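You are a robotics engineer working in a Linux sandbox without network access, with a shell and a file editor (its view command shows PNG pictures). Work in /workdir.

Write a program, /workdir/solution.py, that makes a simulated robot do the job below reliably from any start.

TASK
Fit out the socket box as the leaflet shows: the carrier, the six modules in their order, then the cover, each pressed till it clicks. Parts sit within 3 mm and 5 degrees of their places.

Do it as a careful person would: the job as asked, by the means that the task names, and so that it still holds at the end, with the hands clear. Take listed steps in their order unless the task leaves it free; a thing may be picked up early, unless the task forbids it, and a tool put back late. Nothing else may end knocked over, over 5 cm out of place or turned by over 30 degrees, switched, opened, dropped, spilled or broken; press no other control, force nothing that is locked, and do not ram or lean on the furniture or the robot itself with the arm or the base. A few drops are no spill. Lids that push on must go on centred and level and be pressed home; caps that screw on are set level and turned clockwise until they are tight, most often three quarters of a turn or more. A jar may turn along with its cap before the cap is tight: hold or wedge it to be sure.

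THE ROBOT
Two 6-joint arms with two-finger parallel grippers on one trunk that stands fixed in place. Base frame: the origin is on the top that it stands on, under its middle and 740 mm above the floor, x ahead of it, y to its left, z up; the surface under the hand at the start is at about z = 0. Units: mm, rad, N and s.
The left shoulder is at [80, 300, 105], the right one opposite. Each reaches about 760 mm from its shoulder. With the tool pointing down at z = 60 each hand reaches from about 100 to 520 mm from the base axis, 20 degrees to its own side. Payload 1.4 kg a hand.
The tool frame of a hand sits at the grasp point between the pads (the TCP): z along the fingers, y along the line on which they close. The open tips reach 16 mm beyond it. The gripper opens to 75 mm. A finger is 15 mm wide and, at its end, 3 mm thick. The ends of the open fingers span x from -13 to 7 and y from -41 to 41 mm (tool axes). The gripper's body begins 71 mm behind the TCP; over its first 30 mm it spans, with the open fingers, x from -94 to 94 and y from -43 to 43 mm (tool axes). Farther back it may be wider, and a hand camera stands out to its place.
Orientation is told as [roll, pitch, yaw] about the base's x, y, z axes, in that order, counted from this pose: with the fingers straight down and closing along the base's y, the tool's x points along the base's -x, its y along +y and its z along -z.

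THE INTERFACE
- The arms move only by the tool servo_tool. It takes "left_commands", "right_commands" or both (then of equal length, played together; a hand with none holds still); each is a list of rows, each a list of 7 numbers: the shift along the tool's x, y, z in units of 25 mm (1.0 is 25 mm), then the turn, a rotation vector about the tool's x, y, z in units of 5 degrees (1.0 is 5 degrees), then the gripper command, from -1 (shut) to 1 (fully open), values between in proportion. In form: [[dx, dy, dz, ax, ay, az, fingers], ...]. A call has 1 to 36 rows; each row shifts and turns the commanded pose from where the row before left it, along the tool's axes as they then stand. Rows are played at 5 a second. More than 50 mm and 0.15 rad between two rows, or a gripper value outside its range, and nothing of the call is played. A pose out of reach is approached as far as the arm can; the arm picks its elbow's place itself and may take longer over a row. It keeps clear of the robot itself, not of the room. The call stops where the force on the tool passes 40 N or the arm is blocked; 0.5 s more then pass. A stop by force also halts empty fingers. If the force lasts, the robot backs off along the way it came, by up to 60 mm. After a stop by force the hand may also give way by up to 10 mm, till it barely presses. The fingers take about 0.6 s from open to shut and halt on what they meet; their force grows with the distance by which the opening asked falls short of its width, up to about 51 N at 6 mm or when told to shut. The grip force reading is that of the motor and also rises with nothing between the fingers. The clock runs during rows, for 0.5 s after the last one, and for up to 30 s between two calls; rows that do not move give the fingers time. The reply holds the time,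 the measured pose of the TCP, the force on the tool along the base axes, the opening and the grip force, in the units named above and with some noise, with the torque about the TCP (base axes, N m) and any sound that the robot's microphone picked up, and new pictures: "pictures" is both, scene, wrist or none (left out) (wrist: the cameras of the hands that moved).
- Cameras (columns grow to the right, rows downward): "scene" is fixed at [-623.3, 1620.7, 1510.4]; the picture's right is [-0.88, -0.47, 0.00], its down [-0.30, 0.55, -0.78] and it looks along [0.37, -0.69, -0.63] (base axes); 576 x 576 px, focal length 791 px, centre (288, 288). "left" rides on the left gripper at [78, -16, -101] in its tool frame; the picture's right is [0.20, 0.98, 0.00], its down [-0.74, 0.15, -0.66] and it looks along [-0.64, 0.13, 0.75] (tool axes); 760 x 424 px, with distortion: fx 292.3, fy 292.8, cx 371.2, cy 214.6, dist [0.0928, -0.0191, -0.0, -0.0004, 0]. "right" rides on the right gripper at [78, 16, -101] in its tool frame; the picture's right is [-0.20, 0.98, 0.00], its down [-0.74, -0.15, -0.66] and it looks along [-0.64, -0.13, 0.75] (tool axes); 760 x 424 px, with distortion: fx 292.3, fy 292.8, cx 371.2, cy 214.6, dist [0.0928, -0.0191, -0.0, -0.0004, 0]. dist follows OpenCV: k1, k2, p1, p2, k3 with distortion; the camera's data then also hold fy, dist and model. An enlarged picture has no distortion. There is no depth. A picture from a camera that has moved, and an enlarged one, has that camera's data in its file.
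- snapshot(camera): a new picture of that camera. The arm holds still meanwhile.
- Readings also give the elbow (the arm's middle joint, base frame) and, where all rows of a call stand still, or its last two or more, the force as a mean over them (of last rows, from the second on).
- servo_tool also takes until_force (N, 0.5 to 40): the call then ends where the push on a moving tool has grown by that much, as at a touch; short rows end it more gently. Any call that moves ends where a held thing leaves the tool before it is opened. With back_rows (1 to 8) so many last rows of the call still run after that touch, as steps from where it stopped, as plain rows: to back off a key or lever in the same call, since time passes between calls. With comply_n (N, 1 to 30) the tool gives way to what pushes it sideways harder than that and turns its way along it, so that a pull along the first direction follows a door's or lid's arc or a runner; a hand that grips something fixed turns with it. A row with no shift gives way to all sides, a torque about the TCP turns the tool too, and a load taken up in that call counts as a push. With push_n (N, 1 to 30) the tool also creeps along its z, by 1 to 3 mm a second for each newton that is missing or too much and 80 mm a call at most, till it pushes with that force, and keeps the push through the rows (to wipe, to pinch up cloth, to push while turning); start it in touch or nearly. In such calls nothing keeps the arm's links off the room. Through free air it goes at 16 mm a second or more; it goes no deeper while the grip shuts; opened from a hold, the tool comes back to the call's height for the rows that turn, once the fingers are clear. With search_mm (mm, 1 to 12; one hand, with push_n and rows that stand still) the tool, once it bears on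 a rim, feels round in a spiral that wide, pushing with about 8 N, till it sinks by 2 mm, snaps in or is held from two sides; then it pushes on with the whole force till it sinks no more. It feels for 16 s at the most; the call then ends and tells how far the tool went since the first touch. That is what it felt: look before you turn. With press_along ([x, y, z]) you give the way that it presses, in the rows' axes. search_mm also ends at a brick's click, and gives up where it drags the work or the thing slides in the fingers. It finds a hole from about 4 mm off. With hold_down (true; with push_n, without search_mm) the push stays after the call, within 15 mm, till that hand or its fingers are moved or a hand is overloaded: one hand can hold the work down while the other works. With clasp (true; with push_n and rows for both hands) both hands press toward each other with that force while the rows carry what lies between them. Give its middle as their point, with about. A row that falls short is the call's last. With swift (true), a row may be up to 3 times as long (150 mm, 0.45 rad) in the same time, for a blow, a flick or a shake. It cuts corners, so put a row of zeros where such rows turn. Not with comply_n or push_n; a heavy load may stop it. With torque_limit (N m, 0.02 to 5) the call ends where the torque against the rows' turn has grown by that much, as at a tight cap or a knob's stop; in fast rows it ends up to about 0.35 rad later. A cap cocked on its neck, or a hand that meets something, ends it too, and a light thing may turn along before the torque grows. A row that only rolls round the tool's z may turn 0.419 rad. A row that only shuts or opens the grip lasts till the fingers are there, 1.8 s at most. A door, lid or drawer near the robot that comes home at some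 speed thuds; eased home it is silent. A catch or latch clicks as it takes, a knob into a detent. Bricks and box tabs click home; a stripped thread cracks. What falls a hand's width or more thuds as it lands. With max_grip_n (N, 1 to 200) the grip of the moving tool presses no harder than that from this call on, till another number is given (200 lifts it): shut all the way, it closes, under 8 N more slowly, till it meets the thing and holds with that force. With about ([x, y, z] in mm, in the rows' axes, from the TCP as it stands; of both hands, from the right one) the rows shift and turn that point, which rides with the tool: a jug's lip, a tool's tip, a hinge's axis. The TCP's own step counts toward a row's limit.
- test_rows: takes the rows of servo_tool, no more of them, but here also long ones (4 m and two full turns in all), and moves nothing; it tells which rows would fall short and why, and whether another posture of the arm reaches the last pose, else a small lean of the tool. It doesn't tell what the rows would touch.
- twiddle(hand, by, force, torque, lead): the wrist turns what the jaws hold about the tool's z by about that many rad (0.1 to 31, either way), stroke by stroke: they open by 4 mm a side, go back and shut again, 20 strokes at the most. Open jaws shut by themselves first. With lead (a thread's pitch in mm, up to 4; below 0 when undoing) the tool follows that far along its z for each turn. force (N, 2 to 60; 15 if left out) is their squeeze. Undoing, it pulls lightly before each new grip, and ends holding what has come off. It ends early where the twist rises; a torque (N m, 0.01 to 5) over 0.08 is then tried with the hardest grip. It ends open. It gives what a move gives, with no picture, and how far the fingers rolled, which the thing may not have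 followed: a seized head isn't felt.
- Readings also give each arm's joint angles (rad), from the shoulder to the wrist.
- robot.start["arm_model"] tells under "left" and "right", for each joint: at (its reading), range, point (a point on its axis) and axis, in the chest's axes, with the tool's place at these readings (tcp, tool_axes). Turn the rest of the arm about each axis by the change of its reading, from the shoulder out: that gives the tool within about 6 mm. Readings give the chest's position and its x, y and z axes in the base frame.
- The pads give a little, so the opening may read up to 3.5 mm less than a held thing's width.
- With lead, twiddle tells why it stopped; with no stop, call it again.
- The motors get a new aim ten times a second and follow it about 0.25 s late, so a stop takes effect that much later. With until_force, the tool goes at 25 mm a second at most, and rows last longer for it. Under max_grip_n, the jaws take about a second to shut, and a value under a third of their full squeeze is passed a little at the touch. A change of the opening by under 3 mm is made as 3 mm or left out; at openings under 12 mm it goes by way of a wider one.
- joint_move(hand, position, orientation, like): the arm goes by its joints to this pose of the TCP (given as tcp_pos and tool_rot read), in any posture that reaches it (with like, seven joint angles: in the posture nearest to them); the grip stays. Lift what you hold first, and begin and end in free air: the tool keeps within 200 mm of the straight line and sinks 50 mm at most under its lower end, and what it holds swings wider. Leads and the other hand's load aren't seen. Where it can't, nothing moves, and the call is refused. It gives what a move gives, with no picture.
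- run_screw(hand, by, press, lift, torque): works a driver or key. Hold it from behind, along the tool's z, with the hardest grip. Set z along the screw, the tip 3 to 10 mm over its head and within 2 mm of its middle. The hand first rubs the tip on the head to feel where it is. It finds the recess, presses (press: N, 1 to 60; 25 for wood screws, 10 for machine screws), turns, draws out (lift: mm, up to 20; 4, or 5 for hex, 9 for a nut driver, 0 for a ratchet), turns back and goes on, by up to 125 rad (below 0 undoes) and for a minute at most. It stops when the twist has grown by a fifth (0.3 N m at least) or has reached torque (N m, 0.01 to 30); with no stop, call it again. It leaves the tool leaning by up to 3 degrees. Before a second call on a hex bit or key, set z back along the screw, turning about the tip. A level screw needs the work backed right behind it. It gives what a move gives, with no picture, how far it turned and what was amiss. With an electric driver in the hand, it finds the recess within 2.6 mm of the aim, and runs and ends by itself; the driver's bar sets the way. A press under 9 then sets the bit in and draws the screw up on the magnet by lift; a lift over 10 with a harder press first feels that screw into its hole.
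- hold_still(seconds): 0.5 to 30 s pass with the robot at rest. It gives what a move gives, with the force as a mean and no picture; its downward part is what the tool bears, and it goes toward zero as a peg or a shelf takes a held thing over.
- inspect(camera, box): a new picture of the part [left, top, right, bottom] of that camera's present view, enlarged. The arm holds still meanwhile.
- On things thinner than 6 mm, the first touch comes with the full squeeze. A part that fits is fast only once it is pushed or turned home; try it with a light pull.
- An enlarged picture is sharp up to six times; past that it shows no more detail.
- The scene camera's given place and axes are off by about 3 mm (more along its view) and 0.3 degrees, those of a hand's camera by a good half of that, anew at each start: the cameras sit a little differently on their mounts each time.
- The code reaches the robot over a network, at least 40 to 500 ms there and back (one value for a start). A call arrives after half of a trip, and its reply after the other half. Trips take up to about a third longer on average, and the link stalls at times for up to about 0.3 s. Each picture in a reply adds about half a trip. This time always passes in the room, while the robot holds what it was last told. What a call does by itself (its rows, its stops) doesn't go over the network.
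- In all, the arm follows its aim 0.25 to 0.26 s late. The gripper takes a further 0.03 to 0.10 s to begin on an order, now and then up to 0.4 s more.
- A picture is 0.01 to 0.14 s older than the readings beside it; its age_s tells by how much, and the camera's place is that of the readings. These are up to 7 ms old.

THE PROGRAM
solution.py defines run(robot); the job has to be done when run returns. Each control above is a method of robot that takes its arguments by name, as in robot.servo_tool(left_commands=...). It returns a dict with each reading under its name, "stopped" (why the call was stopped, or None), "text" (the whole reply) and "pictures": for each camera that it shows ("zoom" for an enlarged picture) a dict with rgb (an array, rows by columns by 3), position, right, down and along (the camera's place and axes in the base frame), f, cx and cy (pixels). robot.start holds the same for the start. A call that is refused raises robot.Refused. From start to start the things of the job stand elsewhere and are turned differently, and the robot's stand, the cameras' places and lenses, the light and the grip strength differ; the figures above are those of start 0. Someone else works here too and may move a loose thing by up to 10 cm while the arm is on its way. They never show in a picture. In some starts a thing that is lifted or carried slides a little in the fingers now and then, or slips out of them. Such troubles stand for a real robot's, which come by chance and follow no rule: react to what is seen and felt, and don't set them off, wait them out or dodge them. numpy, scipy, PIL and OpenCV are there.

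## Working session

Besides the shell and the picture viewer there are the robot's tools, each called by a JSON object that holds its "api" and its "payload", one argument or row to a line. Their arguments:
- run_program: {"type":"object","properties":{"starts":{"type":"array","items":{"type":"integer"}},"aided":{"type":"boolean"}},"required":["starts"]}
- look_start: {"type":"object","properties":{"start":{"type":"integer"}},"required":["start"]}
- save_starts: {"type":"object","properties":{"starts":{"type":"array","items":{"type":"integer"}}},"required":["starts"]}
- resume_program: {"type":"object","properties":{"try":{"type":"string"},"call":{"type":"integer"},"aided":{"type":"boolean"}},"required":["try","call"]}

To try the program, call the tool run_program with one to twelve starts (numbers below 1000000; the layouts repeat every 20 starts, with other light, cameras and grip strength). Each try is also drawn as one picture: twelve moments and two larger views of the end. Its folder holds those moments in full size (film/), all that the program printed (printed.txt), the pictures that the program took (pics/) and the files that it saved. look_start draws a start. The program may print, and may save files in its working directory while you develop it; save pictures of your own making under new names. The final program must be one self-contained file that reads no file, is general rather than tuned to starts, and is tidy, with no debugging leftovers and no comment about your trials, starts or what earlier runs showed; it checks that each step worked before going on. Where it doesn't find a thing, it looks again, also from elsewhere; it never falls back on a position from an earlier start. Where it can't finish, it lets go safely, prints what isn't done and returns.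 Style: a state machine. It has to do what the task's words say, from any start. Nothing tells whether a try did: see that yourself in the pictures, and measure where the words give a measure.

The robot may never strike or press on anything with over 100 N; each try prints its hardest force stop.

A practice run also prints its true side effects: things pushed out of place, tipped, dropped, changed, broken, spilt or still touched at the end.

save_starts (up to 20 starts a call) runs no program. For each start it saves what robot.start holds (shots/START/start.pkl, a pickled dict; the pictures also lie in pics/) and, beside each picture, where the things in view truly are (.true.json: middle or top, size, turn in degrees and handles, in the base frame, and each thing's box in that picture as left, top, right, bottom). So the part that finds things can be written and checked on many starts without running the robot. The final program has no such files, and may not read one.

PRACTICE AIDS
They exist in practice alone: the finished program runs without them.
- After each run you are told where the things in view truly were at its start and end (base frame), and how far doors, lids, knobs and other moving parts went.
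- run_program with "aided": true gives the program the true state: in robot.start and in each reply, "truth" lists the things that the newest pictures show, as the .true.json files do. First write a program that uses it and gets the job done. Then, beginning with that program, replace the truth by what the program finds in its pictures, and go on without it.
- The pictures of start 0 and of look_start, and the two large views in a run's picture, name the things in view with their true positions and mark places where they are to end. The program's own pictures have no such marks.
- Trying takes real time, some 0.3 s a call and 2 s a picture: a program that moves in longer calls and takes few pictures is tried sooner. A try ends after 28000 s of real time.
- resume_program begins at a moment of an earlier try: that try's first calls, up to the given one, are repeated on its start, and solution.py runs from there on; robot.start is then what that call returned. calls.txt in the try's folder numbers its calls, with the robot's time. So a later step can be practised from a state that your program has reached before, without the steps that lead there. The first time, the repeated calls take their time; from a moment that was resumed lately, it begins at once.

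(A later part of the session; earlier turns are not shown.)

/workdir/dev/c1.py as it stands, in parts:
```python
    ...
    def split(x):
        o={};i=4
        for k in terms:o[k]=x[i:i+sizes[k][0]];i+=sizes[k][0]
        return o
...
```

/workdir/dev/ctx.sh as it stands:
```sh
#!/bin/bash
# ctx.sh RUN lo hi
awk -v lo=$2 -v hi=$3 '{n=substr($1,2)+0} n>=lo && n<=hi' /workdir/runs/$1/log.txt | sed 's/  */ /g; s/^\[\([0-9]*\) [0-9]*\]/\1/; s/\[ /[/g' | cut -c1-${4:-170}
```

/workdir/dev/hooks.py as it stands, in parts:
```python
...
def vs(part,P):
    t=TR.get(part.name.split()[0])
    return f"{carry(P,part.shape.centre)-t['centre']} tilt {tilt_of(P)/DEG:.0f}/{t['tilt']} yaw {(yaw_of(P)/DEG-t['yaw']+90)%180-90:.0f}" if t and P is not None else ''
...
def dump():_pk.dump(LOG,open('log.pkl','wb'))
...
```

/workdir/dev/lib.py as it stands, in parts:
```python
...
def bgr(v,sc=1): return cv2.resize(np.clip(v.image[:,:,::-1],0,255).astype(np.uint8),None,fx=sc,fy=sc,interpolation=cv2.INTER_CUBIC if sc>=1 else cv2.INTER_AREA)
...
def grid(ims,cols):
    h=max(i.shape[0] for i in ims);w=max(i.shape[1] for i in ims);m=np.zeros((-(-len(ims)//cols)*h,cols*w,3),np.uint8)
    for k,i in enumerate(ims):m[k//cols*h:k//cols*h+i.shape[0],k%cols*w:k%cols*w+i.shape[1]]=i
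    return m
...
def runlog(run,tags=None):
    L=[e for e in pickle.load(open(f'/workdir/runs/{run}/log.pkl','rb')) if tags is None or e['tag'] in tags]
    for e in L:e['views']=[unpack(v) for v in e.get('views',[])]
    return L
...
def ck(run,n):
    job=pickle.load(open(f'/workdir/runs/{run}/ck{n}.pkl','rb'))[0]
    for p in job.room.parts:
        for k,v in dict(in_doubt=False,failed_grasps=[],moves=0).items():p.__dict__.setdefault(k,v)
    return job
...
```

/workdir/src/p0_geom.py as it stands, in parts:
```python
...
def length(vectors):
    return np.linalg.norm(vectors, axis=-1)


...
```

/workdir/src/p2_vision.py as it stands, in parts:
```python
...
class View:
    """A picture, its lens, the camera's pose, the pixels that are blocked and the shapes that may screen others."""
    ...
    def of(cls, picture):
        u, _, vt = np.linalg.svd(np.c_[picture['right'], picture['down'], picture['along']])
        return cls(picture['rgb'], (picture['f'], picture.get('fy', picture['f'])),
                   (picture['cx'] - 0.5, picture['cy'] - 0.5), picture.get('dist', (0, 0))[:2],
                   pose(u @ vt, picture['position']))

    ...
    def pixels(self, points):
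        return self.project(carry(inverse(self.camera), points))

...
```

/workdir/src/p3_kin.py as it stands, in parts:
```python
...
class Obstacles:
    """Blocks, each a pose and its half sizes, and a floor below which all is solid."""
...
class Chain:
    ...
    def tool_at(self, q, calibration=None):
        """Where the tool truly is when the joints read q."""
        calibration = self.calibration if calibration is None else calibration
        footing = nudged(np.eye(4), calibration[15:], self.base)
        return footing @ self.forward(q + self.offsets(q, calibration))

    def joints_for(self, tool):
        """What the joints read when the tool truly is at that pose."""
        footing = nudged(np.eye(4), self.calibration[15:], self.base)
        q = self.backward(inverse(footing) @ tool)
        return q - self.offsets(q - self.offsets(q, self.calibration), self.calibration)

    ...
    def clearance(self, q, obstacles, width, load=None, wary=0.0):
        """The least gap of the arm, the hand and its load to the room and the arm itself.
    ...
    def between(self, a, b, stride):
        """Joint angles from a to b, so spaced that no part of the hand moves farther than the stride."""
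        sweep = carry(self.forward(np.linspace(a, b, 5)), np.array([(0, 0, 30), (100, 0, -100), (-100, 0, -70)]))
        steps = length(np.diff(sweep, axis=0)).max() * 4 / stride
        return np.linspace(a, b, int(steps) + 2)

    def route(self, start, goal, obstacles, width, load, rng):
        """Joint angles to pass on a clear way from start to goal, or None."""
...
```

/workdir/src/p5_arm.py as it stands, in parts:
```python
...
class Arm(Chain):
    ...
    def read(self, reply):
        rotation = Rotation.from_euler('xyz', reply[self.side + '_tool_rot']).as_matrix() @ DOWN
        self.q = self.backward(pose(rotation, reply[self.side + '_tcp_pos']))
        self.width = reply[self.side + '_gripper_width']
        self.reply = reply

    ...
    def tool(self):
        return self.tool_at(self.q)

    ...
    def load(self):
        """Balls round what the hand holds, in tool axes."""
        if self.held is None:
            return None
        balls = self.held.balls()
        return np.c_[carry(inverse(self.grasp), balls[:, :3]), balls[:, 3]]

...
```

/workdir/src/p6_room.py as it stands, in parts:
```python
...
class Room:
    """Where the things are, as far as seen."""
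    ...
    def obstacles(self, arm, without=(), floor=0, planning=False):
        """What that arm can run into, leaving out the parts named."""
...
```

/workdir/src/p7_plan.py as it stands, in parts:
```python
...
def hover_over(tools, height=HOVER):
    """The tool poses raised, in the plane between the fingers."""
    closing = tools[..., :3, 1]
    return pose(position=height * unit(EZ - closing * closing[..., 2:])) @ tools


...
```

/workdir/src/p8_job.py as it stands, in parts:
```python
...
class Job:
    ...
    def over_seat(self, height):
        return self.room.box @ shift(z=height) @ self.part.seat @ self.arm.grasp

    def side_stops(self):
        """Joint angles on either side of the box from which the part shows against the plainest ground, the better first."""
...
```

{"api": "run_program", "payload": {
  "starts": [18,12,34,37,39,33],
  "aided": true
}}

```text
start 18: the program ran to its end; ended at 1867 s after 878 calls; force stops 0; side effects: none; picture: runs/022_start18/film.png
truly, at the start (base frame, mm): socket box middle [248.0, 35.0, 29.0], turned 179.0 degrees; carrier frame middle [212.0, 253.0, 16.0], turned 56.0 degrees; white power socket middle [393.0, -270.0, 25.0], turned -93.0 degrees; black rocker module middle [166.0, -291.0, 17.0], turned -180.0 degrees; yellow charger module middle [249.0, -274.0, 20.0], turned 88.0 degrees; green pilot light middle [299.0, -180.0, 20.0], turned 173.0 degrees; blue dimmer module middle [228.0, -161.0, 20.0], turned 93.0 degrees; red power socket middle [340.0, -100.0, 26.0], turned 138.0 degrees; cover frame middle [333.0, 333.0, 19.0], turned -84.0 degrees; socket cover board middle [282.0, 327.0, 5.0], turned -84.0 degrees; socket module board middle [280.0, -220.0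, 5.0], turned -90.0 degrees; socket strip leaflet middle [527.0, 103.0, 133.0], turned -91.0 degrees
truly, at the end (base frame, mm): socket box middle [248.0, 35.0, 29.0], turned 179.0 degrees; carrier frame middle [248.0, 35.0, 59.0], turned -1.0 degrees; blue dimmer module middle [49.0, -66.0, 11.0], turned 63.0 degrees; red power socket middle [340.0, -100.0, 26.0], turned 138.0 degrees; cover frame middle [333.0, 333.0, 19.0], turned -84.0 degrees; socket cover board middle [282.0, 327.0, 5.0], turned -84.0 degrees; socket module board middle [280.0, -220.0, 5.0], turned -90.0 degrees
455 set_down no clear way
456 set_down no clear way
457 set_down no clear way
458 set_down no clear way
520 set_down stopped in row 18 (right hand): the held thing left the tool; the commanded pose is now th
593 search the blue dimmer is not in sight
659 search the blue dimmer is not in sight
730 search the blue dimmer is not in sight
805 search the blue dimmer is not in sight
876 search the blue dimmer is not in sight
Not fitted: blue dimmer, red socket, cover.
JUDGE ['blue dimmer [162.  104.5] -44.0 yaw 64.0 tilt 85', 'red socket [-164.3  133.4] -43.0 yaw -41.0 tilt 16', 'cover [ -79.8 -299.4] -49.0 yaw -83.0 tilt 0'] 11111000 states {'survey': 1, 'pick': 11, 'approach': 5, 'set_down': 10, 'search': 6}

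start 12: the program ran to its end; ended at 1100 s after 658 calls; force stops 0; side effects: none; picture: runs/022_start12/film.png
truly, at the start (base frame, mm): socket box middle [294.0, 161.0, 29.0], turned -175.0 degrees; carrier frame middle [219.0, 474.0, 14.0], turned 97.0 degrees; white power socket middle [449.0, -149.0, 25.0], turned -177.0 degrees; black rocker module middle [328.0, 32.0, 20.0], turned -120.0 degrees; yellow charger module middle [267.0, -188.0, 18.0], turned -82.0 degrees; green pilot light middle [426.0, -26.0, 20.0], turned -129.0 degrees; blue dimmer module middle [259.0, -122.0, 20.0], turned -118.0 degrees; red power socket middle [288.0, -68.0, 28.0], turned -92.0 degrees; cover frame middle [391.0, 621.0, 19.0], turned -43.0 degrees; socket strip leaflet middle [571.0, 262.0, 133.0], turned -88.0 degrees; socket module board middle [338.0, -73.0, 5.0], turned -92.0 degrees; socket cover board middle [321.0, 543.0, 5.0], turned -86.0 degrees
truly, at the end (base frame, mm): socket box middle [294.0, 161.0, 29.0], turned -175.0 degrees; carrier frame middle [294.0, 161.0, 59.0], turned 5.0 degrees; white power socket middle [364.0, 167.0, 61.0], turned 5.0 degrees; black rocker module middle [329.0, 164.0, 62.0], turned -175.0 degrees; yellow charger module middle [306.0, 162.0, 61.0], turned -175.0 degrees; green pilot light middle [283.0, 160.0, 62.0], turned -175.0 degrees; blue dimmer module middle [259.0, 158.0, 64.0], turned -175.0 degrees; red power socket middle [225.0, 155.0, 61.0], turned 5.0 degrees; cover frame middle [294.0, 161.0, 68.0], turned -175.0 degrees; socket cover board middle [321.0, 543.0, 5.0], turned -86.0 degrees
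All parts are fitted.
JUDGE ok 11111111 states {'survey': 1, 'pick': 16, 'approach': 8, 'set_down': 7, 'tap': 1}

start 34: the program ran to its end; ended at 1277 s after 667 calls; force stops 0; side effects: none; picture: runs/022_start34/film.png
truly, at the start (base frame, mm): socket box middle [211.0, 62.0, 29.0], turned -34.0 degrees; carrier frame middle [209.0, 408.0, 16.0], turned -88.0 degrees; white power socket middle [300.0, -309.0, 28.0], turned -106.0 degrees; black rocker module middle [274.0, -142.0, 20.0], turned 13.0 degrees; yellow charger module middle [216.0, -342.0, 18.0], turned -88.0 degrees; green pilot light middle [381.0, -182.0, 20.0], turned -23.0 degrees; blue dimmer module middle [383.0, -257.0, 20.0], turned -69.0 degrees; red power socket middle [211.0, -218.0, 28.0], turned -129.0 degrees; cover frame middle [366.0, 434.0, 19.0], turned -20.0 degrees; socket module board middle [284.0, -226.0, 5.0], turned -88.0 degrees; socket cover board middle [264.0, 381.0, 5.0], turned -85.0 degrees; socket strip leaflet middle [527.0, 72.0, 133.0], turned -88.0 degrees
truly, at the end (base frame, mm): socket box middle [211.0, 62.0, 29.0], turned -34.0 degrees; carrier frame middle [211.0, 62.0, 59.0], turned 146.0 degrees; white power socket middle [153.0, 102.0, 61.0], turned -34.0 degrees; black rocker module middle [182.0, 82.0, 62.0], turned -34.0 degrees; yellow charger module middle [201.0, 69.0, 61.0], turned -34.0 degrees; green pilot light middle [221.0, 56.0, 62.0], turned 146.0 degrees; blue dimmer module middle [240.0, 42.0, 64.0], turned 145.0 degrees; red power socket middle [269.0, 23.0, 61.0], turned -34.0 degrees; cover frame middle [211.0, 62.0, 68.0], turned -34.0 degrees; socket cover board middle [264.0, 381.0,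 5.0], turned -85.0 degrees; socket module board middle [284.0, -226.0, 5.0], turned -88.0 degrees
578 lower the red socket did not go in
All parts are fitted.
JUDGE ok 11111111 states {'survey': 1, 'pick': 13, 'approach': 9, 'set_down': 5}

start 37: the program ran to its end; ended at 1419 s after 720 calls; force stops 0; side effects: none; picture: runs/022_start37/film.png
truly, at the start (base frame, mm): socket box middle [262.0, -22.0, 29.0], turned -95.0 degrees; carrier frame middle [326.0, 217.0, 16.0], turned 169.0 degrees; white power socket middle [400.0, -391.0, 28.0], turned -139.0 degrees; black rocker module middle [226.0, -246.0, 19.0], turned -169.0 degrees; yellow charger module middle [311.0, -394.0, 20.0], turned -111.0 degrees; green pilot light middle [353.0, -218.0, 20.0], turned 9.0 degrees; blue dimmer module middle [425.0, -255.0, 20.0], turned 97.0 degrees; red power socket middle [212.0, -314.0, 24.0], turned 172.0 degrees; cover frame middle [423.0, 299.0, 19.0], turned 178.0 degrees; socket cover board middle [327.0, 309.0, 5.0], turned -95.0 degrees; socket module board middle [330.0, -320.0, 5.0], turned -90.0 degrees; socket strip leaflet middle [570.0, -47.0, 133.0], turned -90.0 degrees
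truly, at the end (base frame, mm): socket box middle [262.0, -22.0, 29.0], turned -95.0 degrees; carrier frame middle [262.0, -22.0, 59.0], turned 85.0 degrees; white power socket middle [268.0, 48.0, 61.0], turned -96.0 degrees; black rocker module middle [265.0, 13.0, 62.0], turned 84.0 degrees; yellow charger module middle [263.0, -10.0, 61.0], turned -95.0 degrees; green pilot light middle [261.0, -34.0, 62.0], turned -95.0 degrees; blue dimmer module middle [259.0, -57.0, 65.0], turned -95.0 degrees; red power socket middle [256.0, -92.0, 61.0], turned -95.0 degrees; cover frame middle [262.0, -22.0, 68.0], turned 85.0 degrees; socket module board middle [330.0, -320.0, 5.0], turned -90.0 degrees; socket cover board middle [327.0, 309.0, 5.0], turned -95.0 degrees
168 lower the carrier did not go in
All parts are fitted.
JUDGE ok 11111111 states {'survey': 1, 'pick': 14, 'approach': 9, 'set_down': 6}

start 39: the program ran to its end; ended at 1097 s after 625 calls; force stops 0; side effects: none; picture: runs/022_start39/film.png
truly, at the start (base frame, mm): socket box middle [289.0, 26.0, 29.0], turned 152.0 degrees; carrier frame middle [221.0, 397.0, 15.0], turned -83.0 degrees; white power socket middle [433.0, -320.0, 28.0], turned 109.0 degrees; black rocker module middle [228.0, -335.0, 17.0], turned -159.0 degrees; yellow charger module middle [298.0, -327.0, 20.0], turned -4.0 degrees; green pilot light middle [283.0, -199.0, 20.0], turned -63.0 degrees; red power socket middle [363.0, -215.0, 28.0], turned -47.0 degrees; cover frame middle [438.0, 384.0, 19.0], turned -165.0 degrees; socket cover board middle [329.0, 322.0, 5.0], turned -92.0 degrees; socket module board middle [331.0, -266.0, 5.0], turned -84.0 degrees; socket strip leaflet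 middle [577.0, 86.0, 133.0], turned -93.0 degrees
truly, at the end (base frame, mm): socket box middle [289.0, 26.0, 29.0], turned 152.0 degrees; carrier frame middle [289.0, 26.0, 59.0], turned 152.0 degrees; white power socket middle [350.0, -7.0, 61.0], turned 151.0 degrees; black rocker module middle [320.0, 10.0, 62.0], turned 152.0 degrees; yellow charger module middle [299.0, 21.0, 61.0], turned -28.0 degrees; green pilot light middle [278.0, 32.0, 62.0], turned 152.0 degrees; blue dimmer module middle [258.0, 43.0, 64.0], turned 152.0 degrees; red power socket middle [227.0, 60.0, 61.0], turned -28.0 degrees; cover frame middle [289.0, 26.0, 68.0], turned 152.0 degrees; socket cover board middle [329.0, 322.0, 5.0], turned -92.0 degrees; socket module board middle [331.0, -266.0, 5.0], turned -84.0 degrees
303 set_down the yellow charger is not as it was
All parts are fitted.
JUDGE ok 11111111 states {'survey': 1, 'pick': 14, 'approach': 8, 'set_down': 6}

start 33: the program ran to its end; ended at 1024 s after 599 calls; force stops 0; side effects: none; picture: runs/022_start33/film.png
truly, at the start (base frame, mm): socket box middle [257.0, 17.0, 29.0], turned -143.0 degrees; carrier frame middle [286.0, 380.0, 16.0], turned -103.0 degrees; white power socket middle [406.0, -174.0, 28.0], turned 47.0 degrees; black rocker module middle [248.0, -217.0, 20.0], turned -145.0 degrees; yellow charger module middle [376.0, -333.0, 20.0], turned 142.0 degrees; green pilot light middle [383.0, -250.0, 20.0], turned 39.0 degrees; blue dimmer module middle [452.0, -250.0, 16.0], turned 2.0 degrees; red power socket middle [279.0, -290.0, 28.0], turned 73.0 degrees; cover frame middle [416.0, 378.0, 19.0], turned -77.0 degrees; socket module board middle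 [336.0, -270.0, 5.0], turned -88.0 degrees; socket cover board middle [315.0, 319.0, 5.0], turned -93.0 degrees; socket strip leaflet middle [578.0, 11.0, 133.0], turned -88.0 degrees
truly, at the end (base frame, mm): socket box middle [256.0, 16.0, 29.0], turned -143.0 degrees; carrier frame middle [256.0, 16.0, 59.0], turned -143.0 degrees; white power socket middle [312.0, 58.0, 61.0], turned 37.0 degrees; black rocker module middle [284.0, 38.0, 62.0], turned -143.0 degrees; yellow charger module middle [265.0, 24.0, 61.0], turned -143.0 degrees; green pilot light middle [247.0, 9.0, 62.0], turned -143.0 degrees; blue dimmer module middle [228.0, -5.0, 64.0], turned -143.0 degrees; red power socket middle [200.0, -26.0, 61.0], turned 37.0 degrees; cover frame middle [256.0, 16.0, 68.0], turned 37.0 degrees; socket cover board middle [315.0, 319.0, 5.0], turned -93.0 degrees; socket module board middle [336.0, -270.0, 5.0], turned -88.0 degrees
128 pick the carrier is not as it was
135 pick the carrier is not as it was
143 pick the carrier is not as it was
All parts are fitted.
JUDGE ok 11111111 states {'survey': 1, 'pick': 16, 'search': 1, 'approach': 8, 'set_down': 5}
```

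```bash
cd /workdir; dev/ctx.sh 022_start18 228 600 200 | grep -v -E "^[0-9]+ (pushed|box|over|== (lower|steer|press|verify|approach|recover|choose|carry))" | tail -62; sed -n '515,523p' runs/022_start18/calls.txt | cut -c1-200
```

```text
434 lowered False [0.4 0.3 7.8 -0.1 0. -0. ] F [1.5, -2.3, 8.9] w 44.0
436 TEXT None heard: snap
437 lowered True [0.3 0.2 0.1 -0.2 0.2 -0.1] F [-0.5, 0.3, 1.5] w 44.0
440 CHOICE green pilot light right cost 11.1 lean 70 tool tilt 15 seat inf
440 == pick 
445 watch green 0.77 [-1.4 0.2 -2.5 -0.2 -0.9 -1.4] [-2. 1. 0.5] tilt 84/85 yaw -7
448 watch green 0.76 [0.8 -0.7 0.2 0. 0.4 0.1] [-1.8 0.2 -0.3] tilt 85/85 yaw -6
452 down [-0.6 -0. -0.6]
453 grip 44.0 44.5
455 hold green 0.80 0.62 [-0.2 1.2 -0.2 -0.6 0.6 0.5] inhand [12.3 1.1 18. ] [0.3 57.3 0.7]
455 carry inf 9.984482789022067
455 == set_down 
455 INTERRUPTED no clear way
456 TEXT None right hand out of reach, approached as far as the arm can: row 8 (row 8: joint 4 at its end (1 is at the shoulder); short by 5.0 mm and 0.0 rad)
456 carry inf 9.984482789022067
456 == set_down 
456 INTERRUPTED no clear way
457 carry inf 9.984482789022067
457 == set_down 
457 INTERRUPTED no clear way
458 carry inf 9.984482789022067
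458 == set_down 
458 INTERRUPTED no clear way
459 carry inf 9.984482789022067
459 == set_down 
461 hold green 0.77 0.75 [0.9 0.1 0.1 -0.2 -0.5 0.5] inhand [11.8 1.2 18.8] [0.8 57.3 0.9]
467 watch green 0.64 [-3.8 -3.2 -1.8 1.7 -3.1 2.5] [-0. -0.4 3.5] tilt 6/0 yaw 3
467 CHOICE green pilot light left cost 0.6 lean 10 tool tilt 4 seat 0.2880940026792487
467 == pick 
473 watch green 0.71 [1.9 0.5 -5. -1.1 -2.9 -2.6] [0. 1.2 -1.6] tilt 3/0 yaw 1
476 watch green 0.77 [0.5 -0.2 -0.2 -0.8 -0.7 -0.4] [0.5 1.5 -1.9] tilt 3/0 yaw 0
478 down [-0.5 -0.4 0.2]
479 grip 44.0 44.5
481 hold green 0.81 0.56 [0.8 -0.2 0. 0.4 -2.1 0.1] inhand [3.1 0.1 24.5] [0.1 57.3 -0.2]
484 hold green 0.79 0.79 [0.2 0. 0.2 -0.2 0.1 0.2] inhand [3.2 0.1 24.2] [-0.2 -57.3 -0.4]
487 hold green 0.78 0.77 [0. -0. -0. 0.3 -0.1 -0.3] inhand [3.2 0.1 24.3] [0. -57.3 -0.2]
490 hold green 0.77 0.76 [0.1 0. 0.1 0.3 -0.1 -0.3] inhand [3.3 0.1 24.2] [0. -57.3 -0.2]
493 hold green 0.77 0.76 [0.1 0. 0.1 0.2 -0.1 -0.2] inhand [3.3 0.1 24.1] [-0. -57.3 -0.2]
500 lowered False [-0.3 -0.3 7. 0. 0.2 -0. ] F [0.3, -0.6, 7.5] w 44.0
502 TEXT None heard: snap
503 lowered True [-1.4 -1.3 -0.6 -0.3 0.2 0.1] F [-1.1, 0.6, -1.3] w 44.0
506 CHOICE blue dimmer right cost 7.3 lean 40 tool tilt 45 seat inf
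506 == pick 
511 watch blue 0.83 [0.4 0.1 -0.3 0.2 1. -1.1] [0.4 0.6 -1.1] tilt 86/85 yaw 3
514 watch blue 0.82 [0. 0. 0.6 0.1 0.3 -0.2] [0.5 -0.1 -1.1] tilt 86/85 yaw 0
516 down [0.8 -0.3 1.4]
517 grip 44.0 44.5
519 hold blue 0.84 0.60 [0.4 -1.6 -1.1 -0.1 -2.3 -0.1] inhand [-4.8 1.1 20. ] [-0.4 -57.3 -0.3]
519 carry inf 6.049228943296324
519 == set_down 
520 TEXT stopped in row 18 (right hand): the held thing left the tool; the commanded pose is now the measured one heard: thud | stopped in row 18 (right hand): the held thing left the tool; the comman
520 INTERRUPTED stopped in row 18 (right hand): the held thing left the tool; the commanded pose is now the measured one
520 == search 
564 study blue 0.11 [242.6 797.8 18.7] tilt 86/85 yaw 31
569 study blue 0.31 [188.2 837.8 40.3] tilt 169/85 yaw 27
573 study blue 0.12 [166.8 826.6 45.3] tilt 83/85 yaw 53
577 study blue 0.18 [203.7 811.5 37.5] tilt 89/85 yaw 23
582 study blue 0.09 [177.7 771.1 83.7] tilt 103/85 yaw 19
587 study blue 0.14 [163.5 818.7 83.3] tilt 95/85 yaw 38
593 study blue 0.06 [220.8 734.5 97.4] tilt 64/85 yaw 50
593 INTERRUPTED the blue dimmer is not in sight
593 == search 
515 982.9 s servo_tool
516 985.0 s servo_tool
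517 986.8 s servo_tool
518 989.5 s servo_tool
519 989.8 s inspect
520 994.1 s servo_tool
521 995.7 s servo_tool
522 996.6 s joint_move
523 1001.1 s servo_tool
```

View /workdir/runs/022_start18/film.png

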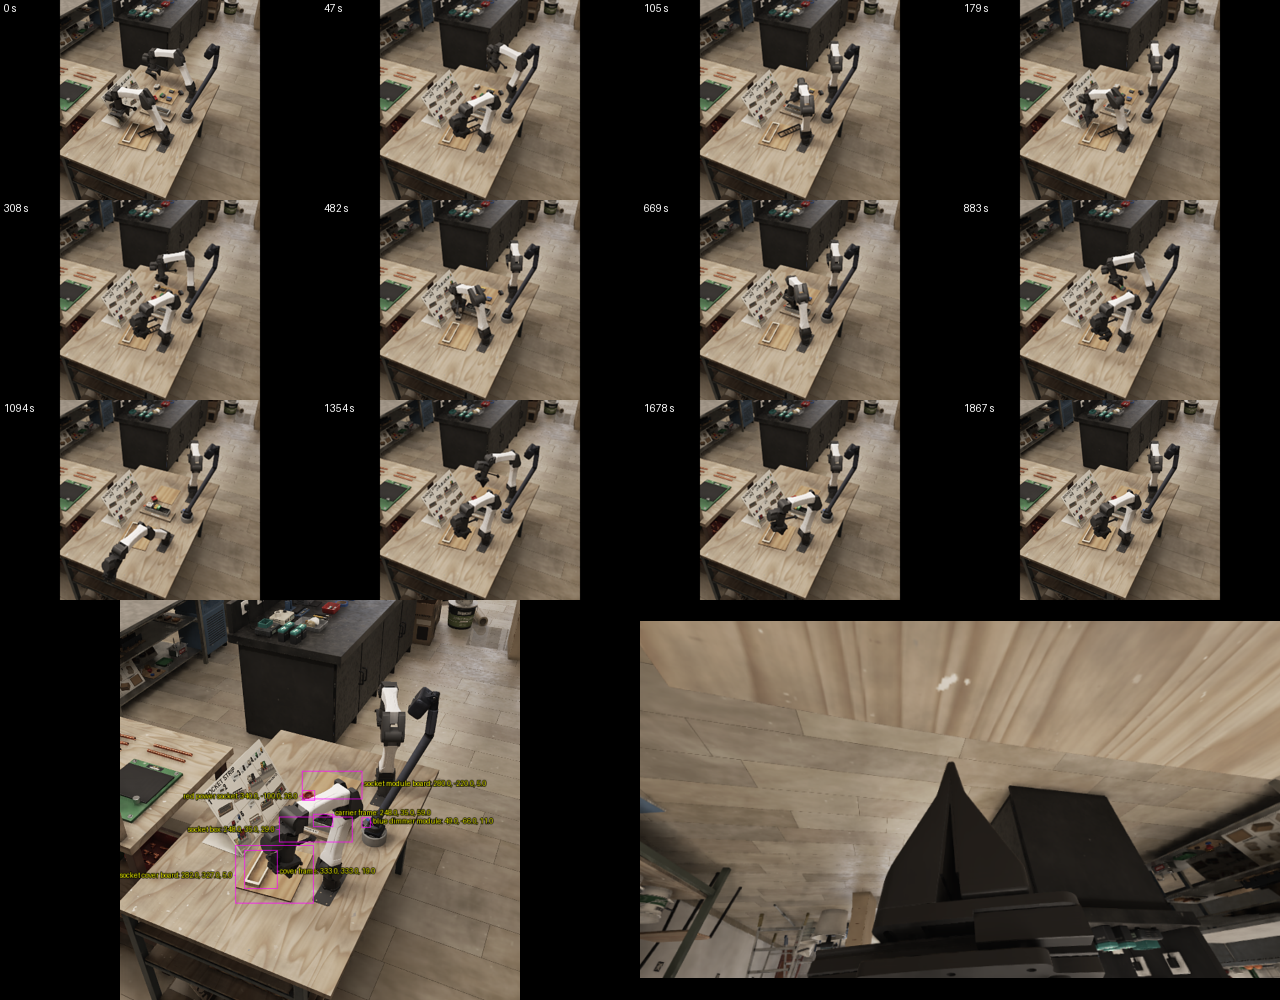

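```bash
cd /workdir && cat > dev/t7.py <<'E'
exec(open('/workdir/dev/lib.py').read())
import re
job=ck('022_start18',520);print('at drop',job.arm.tool[:3,3],job.arm.q,'place',job.place[:3,3])
CASES=[]
for d in sorted(glob.glob('runs/022*')):
    for m in re.finditer(r'\[(\d+) \d+\] == (set_down|approach)',open(d+'/log.txt').read()):
        job=ck(d.split('/')[1],int(m[1]));arm=job.arm
        if arm.held is None:continue
        other=job.arms[arm is job.arms[0]];other.q=other.parked
        if m[2]=='set_down':goal=arm.joints_for(hover_over(job.place@arm.grasp))
        else:
            s=job.side_stops();goal=s[0] if s else arm.joints_for(job.over_seat(job.part.entry))
        CASES.append((d[5:]+':'+m[1]+m[2][0],arm,goal,job.room.obstacles(arm,floor=45)))
pickle.dump(CASES,open('/tmp/cases.pkl','wb'))
E
python3 dev/t7.py; cat > dev/t8.py <<'E'
exec(open('/workdir/dev/lib.py').read())
R=[]
for name,arm,goal,ob in pickle.load(open('/tmp/cases.pkl','rb')):
    t=time.time();w=max(arm.width,arm.opening);c=arm.route(arm.q,goal,ob,w,arm.load,np.random.default_rng(1));t=time.time()-t
    if c is None:print(name,'none',arm.q,goal,arm.clearance(np.array([arm.q,goal]),ob,w,arm.load));continue
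    c=[arm.q,*c];P=arm.tool_at(np.vstack([arm.between(a,b,8) for a,b in zip(c,c[1:])]))[:,:3,3]
    R.append((P[:,2].max(),P[:,2].mean(),P[:,0].min(),length(np.diff(P,axis=0)).sum(),length(P[0]-P[-1]),t))
    if R[-1][0]>230 or R[-1][2]<110:print(name,len(c),np.array(R[-1]).round())
print(len(R));print(np.percentile(R,[0,10,50,90,100],axis=0))
E
python3 dev/t8.py
```

```text
at drop [ 254.54 -219.82  139.45] [-0.17 -0.4   0.66  1.05  0.76 -0.03] place [ 320. -290.    9.]
022_start18:400s 4 [267. 161. 333. 640. 438.   0.]
022_start18:455s 4 [278. 144. 247. 801. 448.   1.]
86
[[ 81.32  79.45 155.28  41.45  22.84   0.  ]
 [121.38 103.45 197.41 132.48  87.08   0.  ]
 [148.43 123.7  248.17 319.47 297.05   0.  ]
 [190.7  146.81 329.19 651.5  546.14   0.02]
 [277.97 169.31 400.51 941.16 707.92   0.73]]
```

```bash
cd /workdir && cat > dev/t9.py <<'E'
exec(open('/workdir/dev/lib.py').read())
for name,arm,goal,ob in pickle.load(open('/tmp/cases.pkl','rb')):
    if name not in('022_start18:455s','022_start18:459s'):continue
    w=max(arm.width,arm.opening);print(arm.q,goal,arm.tool[:3,3],arm.tool_at(goal)[:3,3])
    path=arm.between(arm.q,goal,30)
    for q in path[[0,1,2,5,10,-8,-5,-3,-2,-1]]:
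        gs=[arm.clearance(q[None],Obstacles([b],-1000),w,arm.load)[0] for b in ob.blocks];print(arm.tool_at(q)[:3,3],arm.clearance(q[None],Obstacles([],45),w,arm.load),np.argmin(gs),min(gs),ob.blocks[np.argmin(gs)][0][:3,3])
    print([arm.route(arm.q,goal,ob,w,arm.load,np.random.default_rng(k)) is not None for k in range(8)])
E
python3 dev/t9.py; python3 - <<'E'
exec(open('/workdir/dev/lib.py').read())
L=runlog('022_start18',['survey'])[0];vs=L['views'];ims=[]
for k in (3,4,11,12):
    v=vs[k];im=bgr(v)
    for P,h in Room.STANDS[:1]:
        for z in(0,25,100,200,300):
            c=v.pixels(np.array([[5+62*i,62*j,z] for i,j in((1,1),(1,-1),(-1,-1),(-1,1))],float));cv2.polylines(im,[c.astype(np.int32)],True,(0,255,0),1)
    ims.append(im)
cv2.imwrite('pics/a.png',grid(ims,2))
E
```

```text
[0.31 0.4  0.03 1.37 0.12 0.41] [ 1.3   0.57 -0.05 -0.03 -0.2   0.14] [ 312.39 -182.14   77.53] [246.74 260.58  94.57]
[ 312.39 -182.14   77.53] [5.71] 12 34.93700363159179 [ 228.26 -160.72   19.31]
[ 321.94 -168.06   69.42] [-3.91] 13 20.27070426940918 [342.34 -99.6   24.69]
[ 331.02 -152.69   62.18] [-12.77] 13 2.994235038757324 [342.34 -99.6   24.69]
[353.9  -99.08  45.8 ] [-33.42] 13 -22.070484619140625 [342.34 -99.6   24.69]
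[368.37  10.59  37.15] [-47.09] 3 -21.77494857788086 [248.26  36.01  11.86]
[350.22 107.38  46.84] [-39.29] 9 -11.439482688903809 [259.97  35.69  61.49]
[316.81 178.14  62.99] [-23.3] 6 3.4969844818115234 [248.22  35.95  60.11]
[285.22 221.65  77.49] [-8.34] 14 17.12851287841797 [334.44 334.18  19.  ]
[266.8  241.77  85.73] [0.29] 18 8.87607192993164 [ 85.04 356.98 394.99]
[246.74 260.58  94.57] [7.62] 18 0.9602851867675781 [ 85.04 356.98 394.99]
[True, True, True, True, True, True, True, False]
[ 0.31  0.39 -0.1   1.52  0.12  0.41] [ 1.3   0.57 -0.05 -0.03 -0.2   0.14] [ 310.8  -182.2   114.38] [246.74 260.58  94.57]
[ 310.8  -182.2   114.38] [42.8] 12 63.584819335937496 [ 228.26 -160.72   19.31]
[ 320.59 -168.09  104.34] [31.33] 13 45.22118331909179 [342.34 -99.6   24.69]
[ 329.92 -152.67   95.16] [20.53] 13 26.368941802978515 [342.34 -99.6   24.69]
[353.43 -98.85  73.1 ] [-5.9] 13 -8.998470764160157 [342.34 -99.6   24.69]
[368.52  11.27  55.32] [-28.82] 5 -14.148401718139649 [365.21  33.41  39.2 ]
[350.48 108.23  58.09] [-28.01] 3 -4.144610862731934 [248.26  36.01  11.86]
[316.98 178.85  69.29] [-16.99] 6 7.249135971069336 [248.22  35.95  60.11]
[285.3  222.09  80.6 ] [-5.23] 14 19.301024932861328 [334.44 334.18  19.  ]
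[266.83 242.01  87.27] [1.83] 18 7.362232208251953 [ 85.04 356.98 394.99]
[246.74 260.58  94.57] [7.62] 18 0.9602851867675781 [ 85.04 356.98 394.99]
[True, True, True, True, True, True, False, False]
```

View /workdir/pics/a.png

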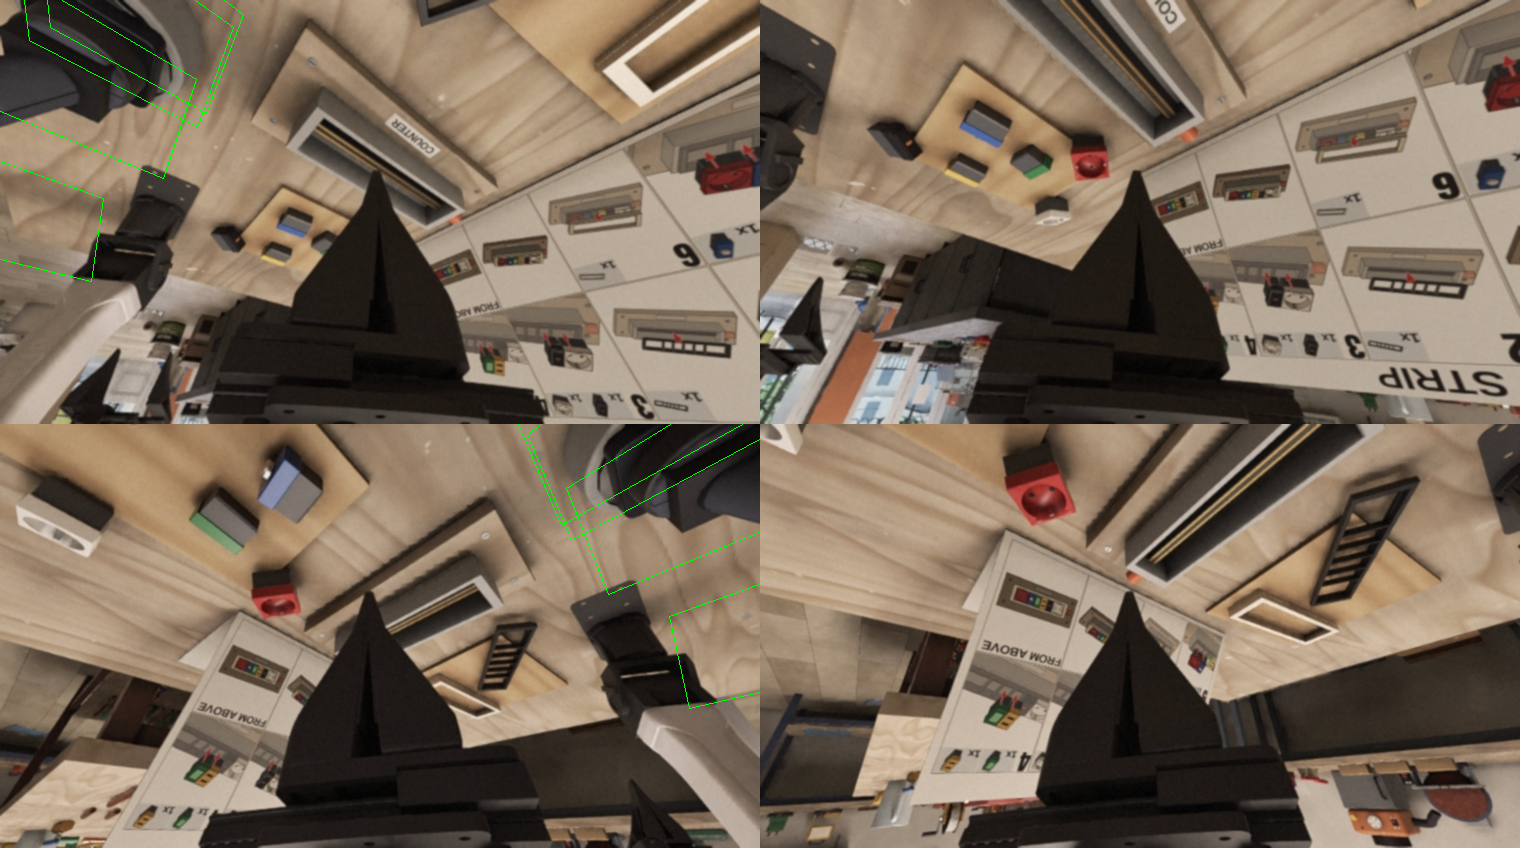

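```bash
cd /workdir && python3 - <<'E'
exec(open('/workdir/dev/lib.py').read())
L=runlog('022_start18',['survey'])[0];vs=L['views'];ims=[]
st=pickle.load(open('shots/18/start.pkl','rb'));sc=View.of(st['pictures']['scene'])
def circ(im,v,c,r,col,s=1,o=(0,0)):
    a=np.linspace(0,2*np.pi,40);p=(v.pixels(np.c_[c[0]+r*np.cos(a),c[1]+r*np.sin(a),0*a+c[2]])-o+.5)*s;cv2.polylines(im,[p.astype(np.int32)],True,col,1)
for v,s,o in((vs[3],2,(0,0)),(vs[11],2,(380,0)),(sc,3,(300,110))):
    im=bgr(v,s)[o[1]*s:o[1]*s+(424 if s==2 else 800),o[0]*s:o[0]*s+760].copy()
    for c,r,col in(((0,0,0),50,(0,255,0)),((0,0,25),50,(0,255,255)),((0,0,60),35,(0,0,255)),((-10,0,110),25,(255,0,255)),((-40,0,250),20,(255,255,0)),((-100,0,550),20,(255,255,255))):circ(im,v,c,r,col,s,o)
    ims.append(im)
cv2.imwrite('pics/a.png',np.hstack([np.vstack(ims[:2])[:800],ims[2]]))
E
```

```text
(no output)
```

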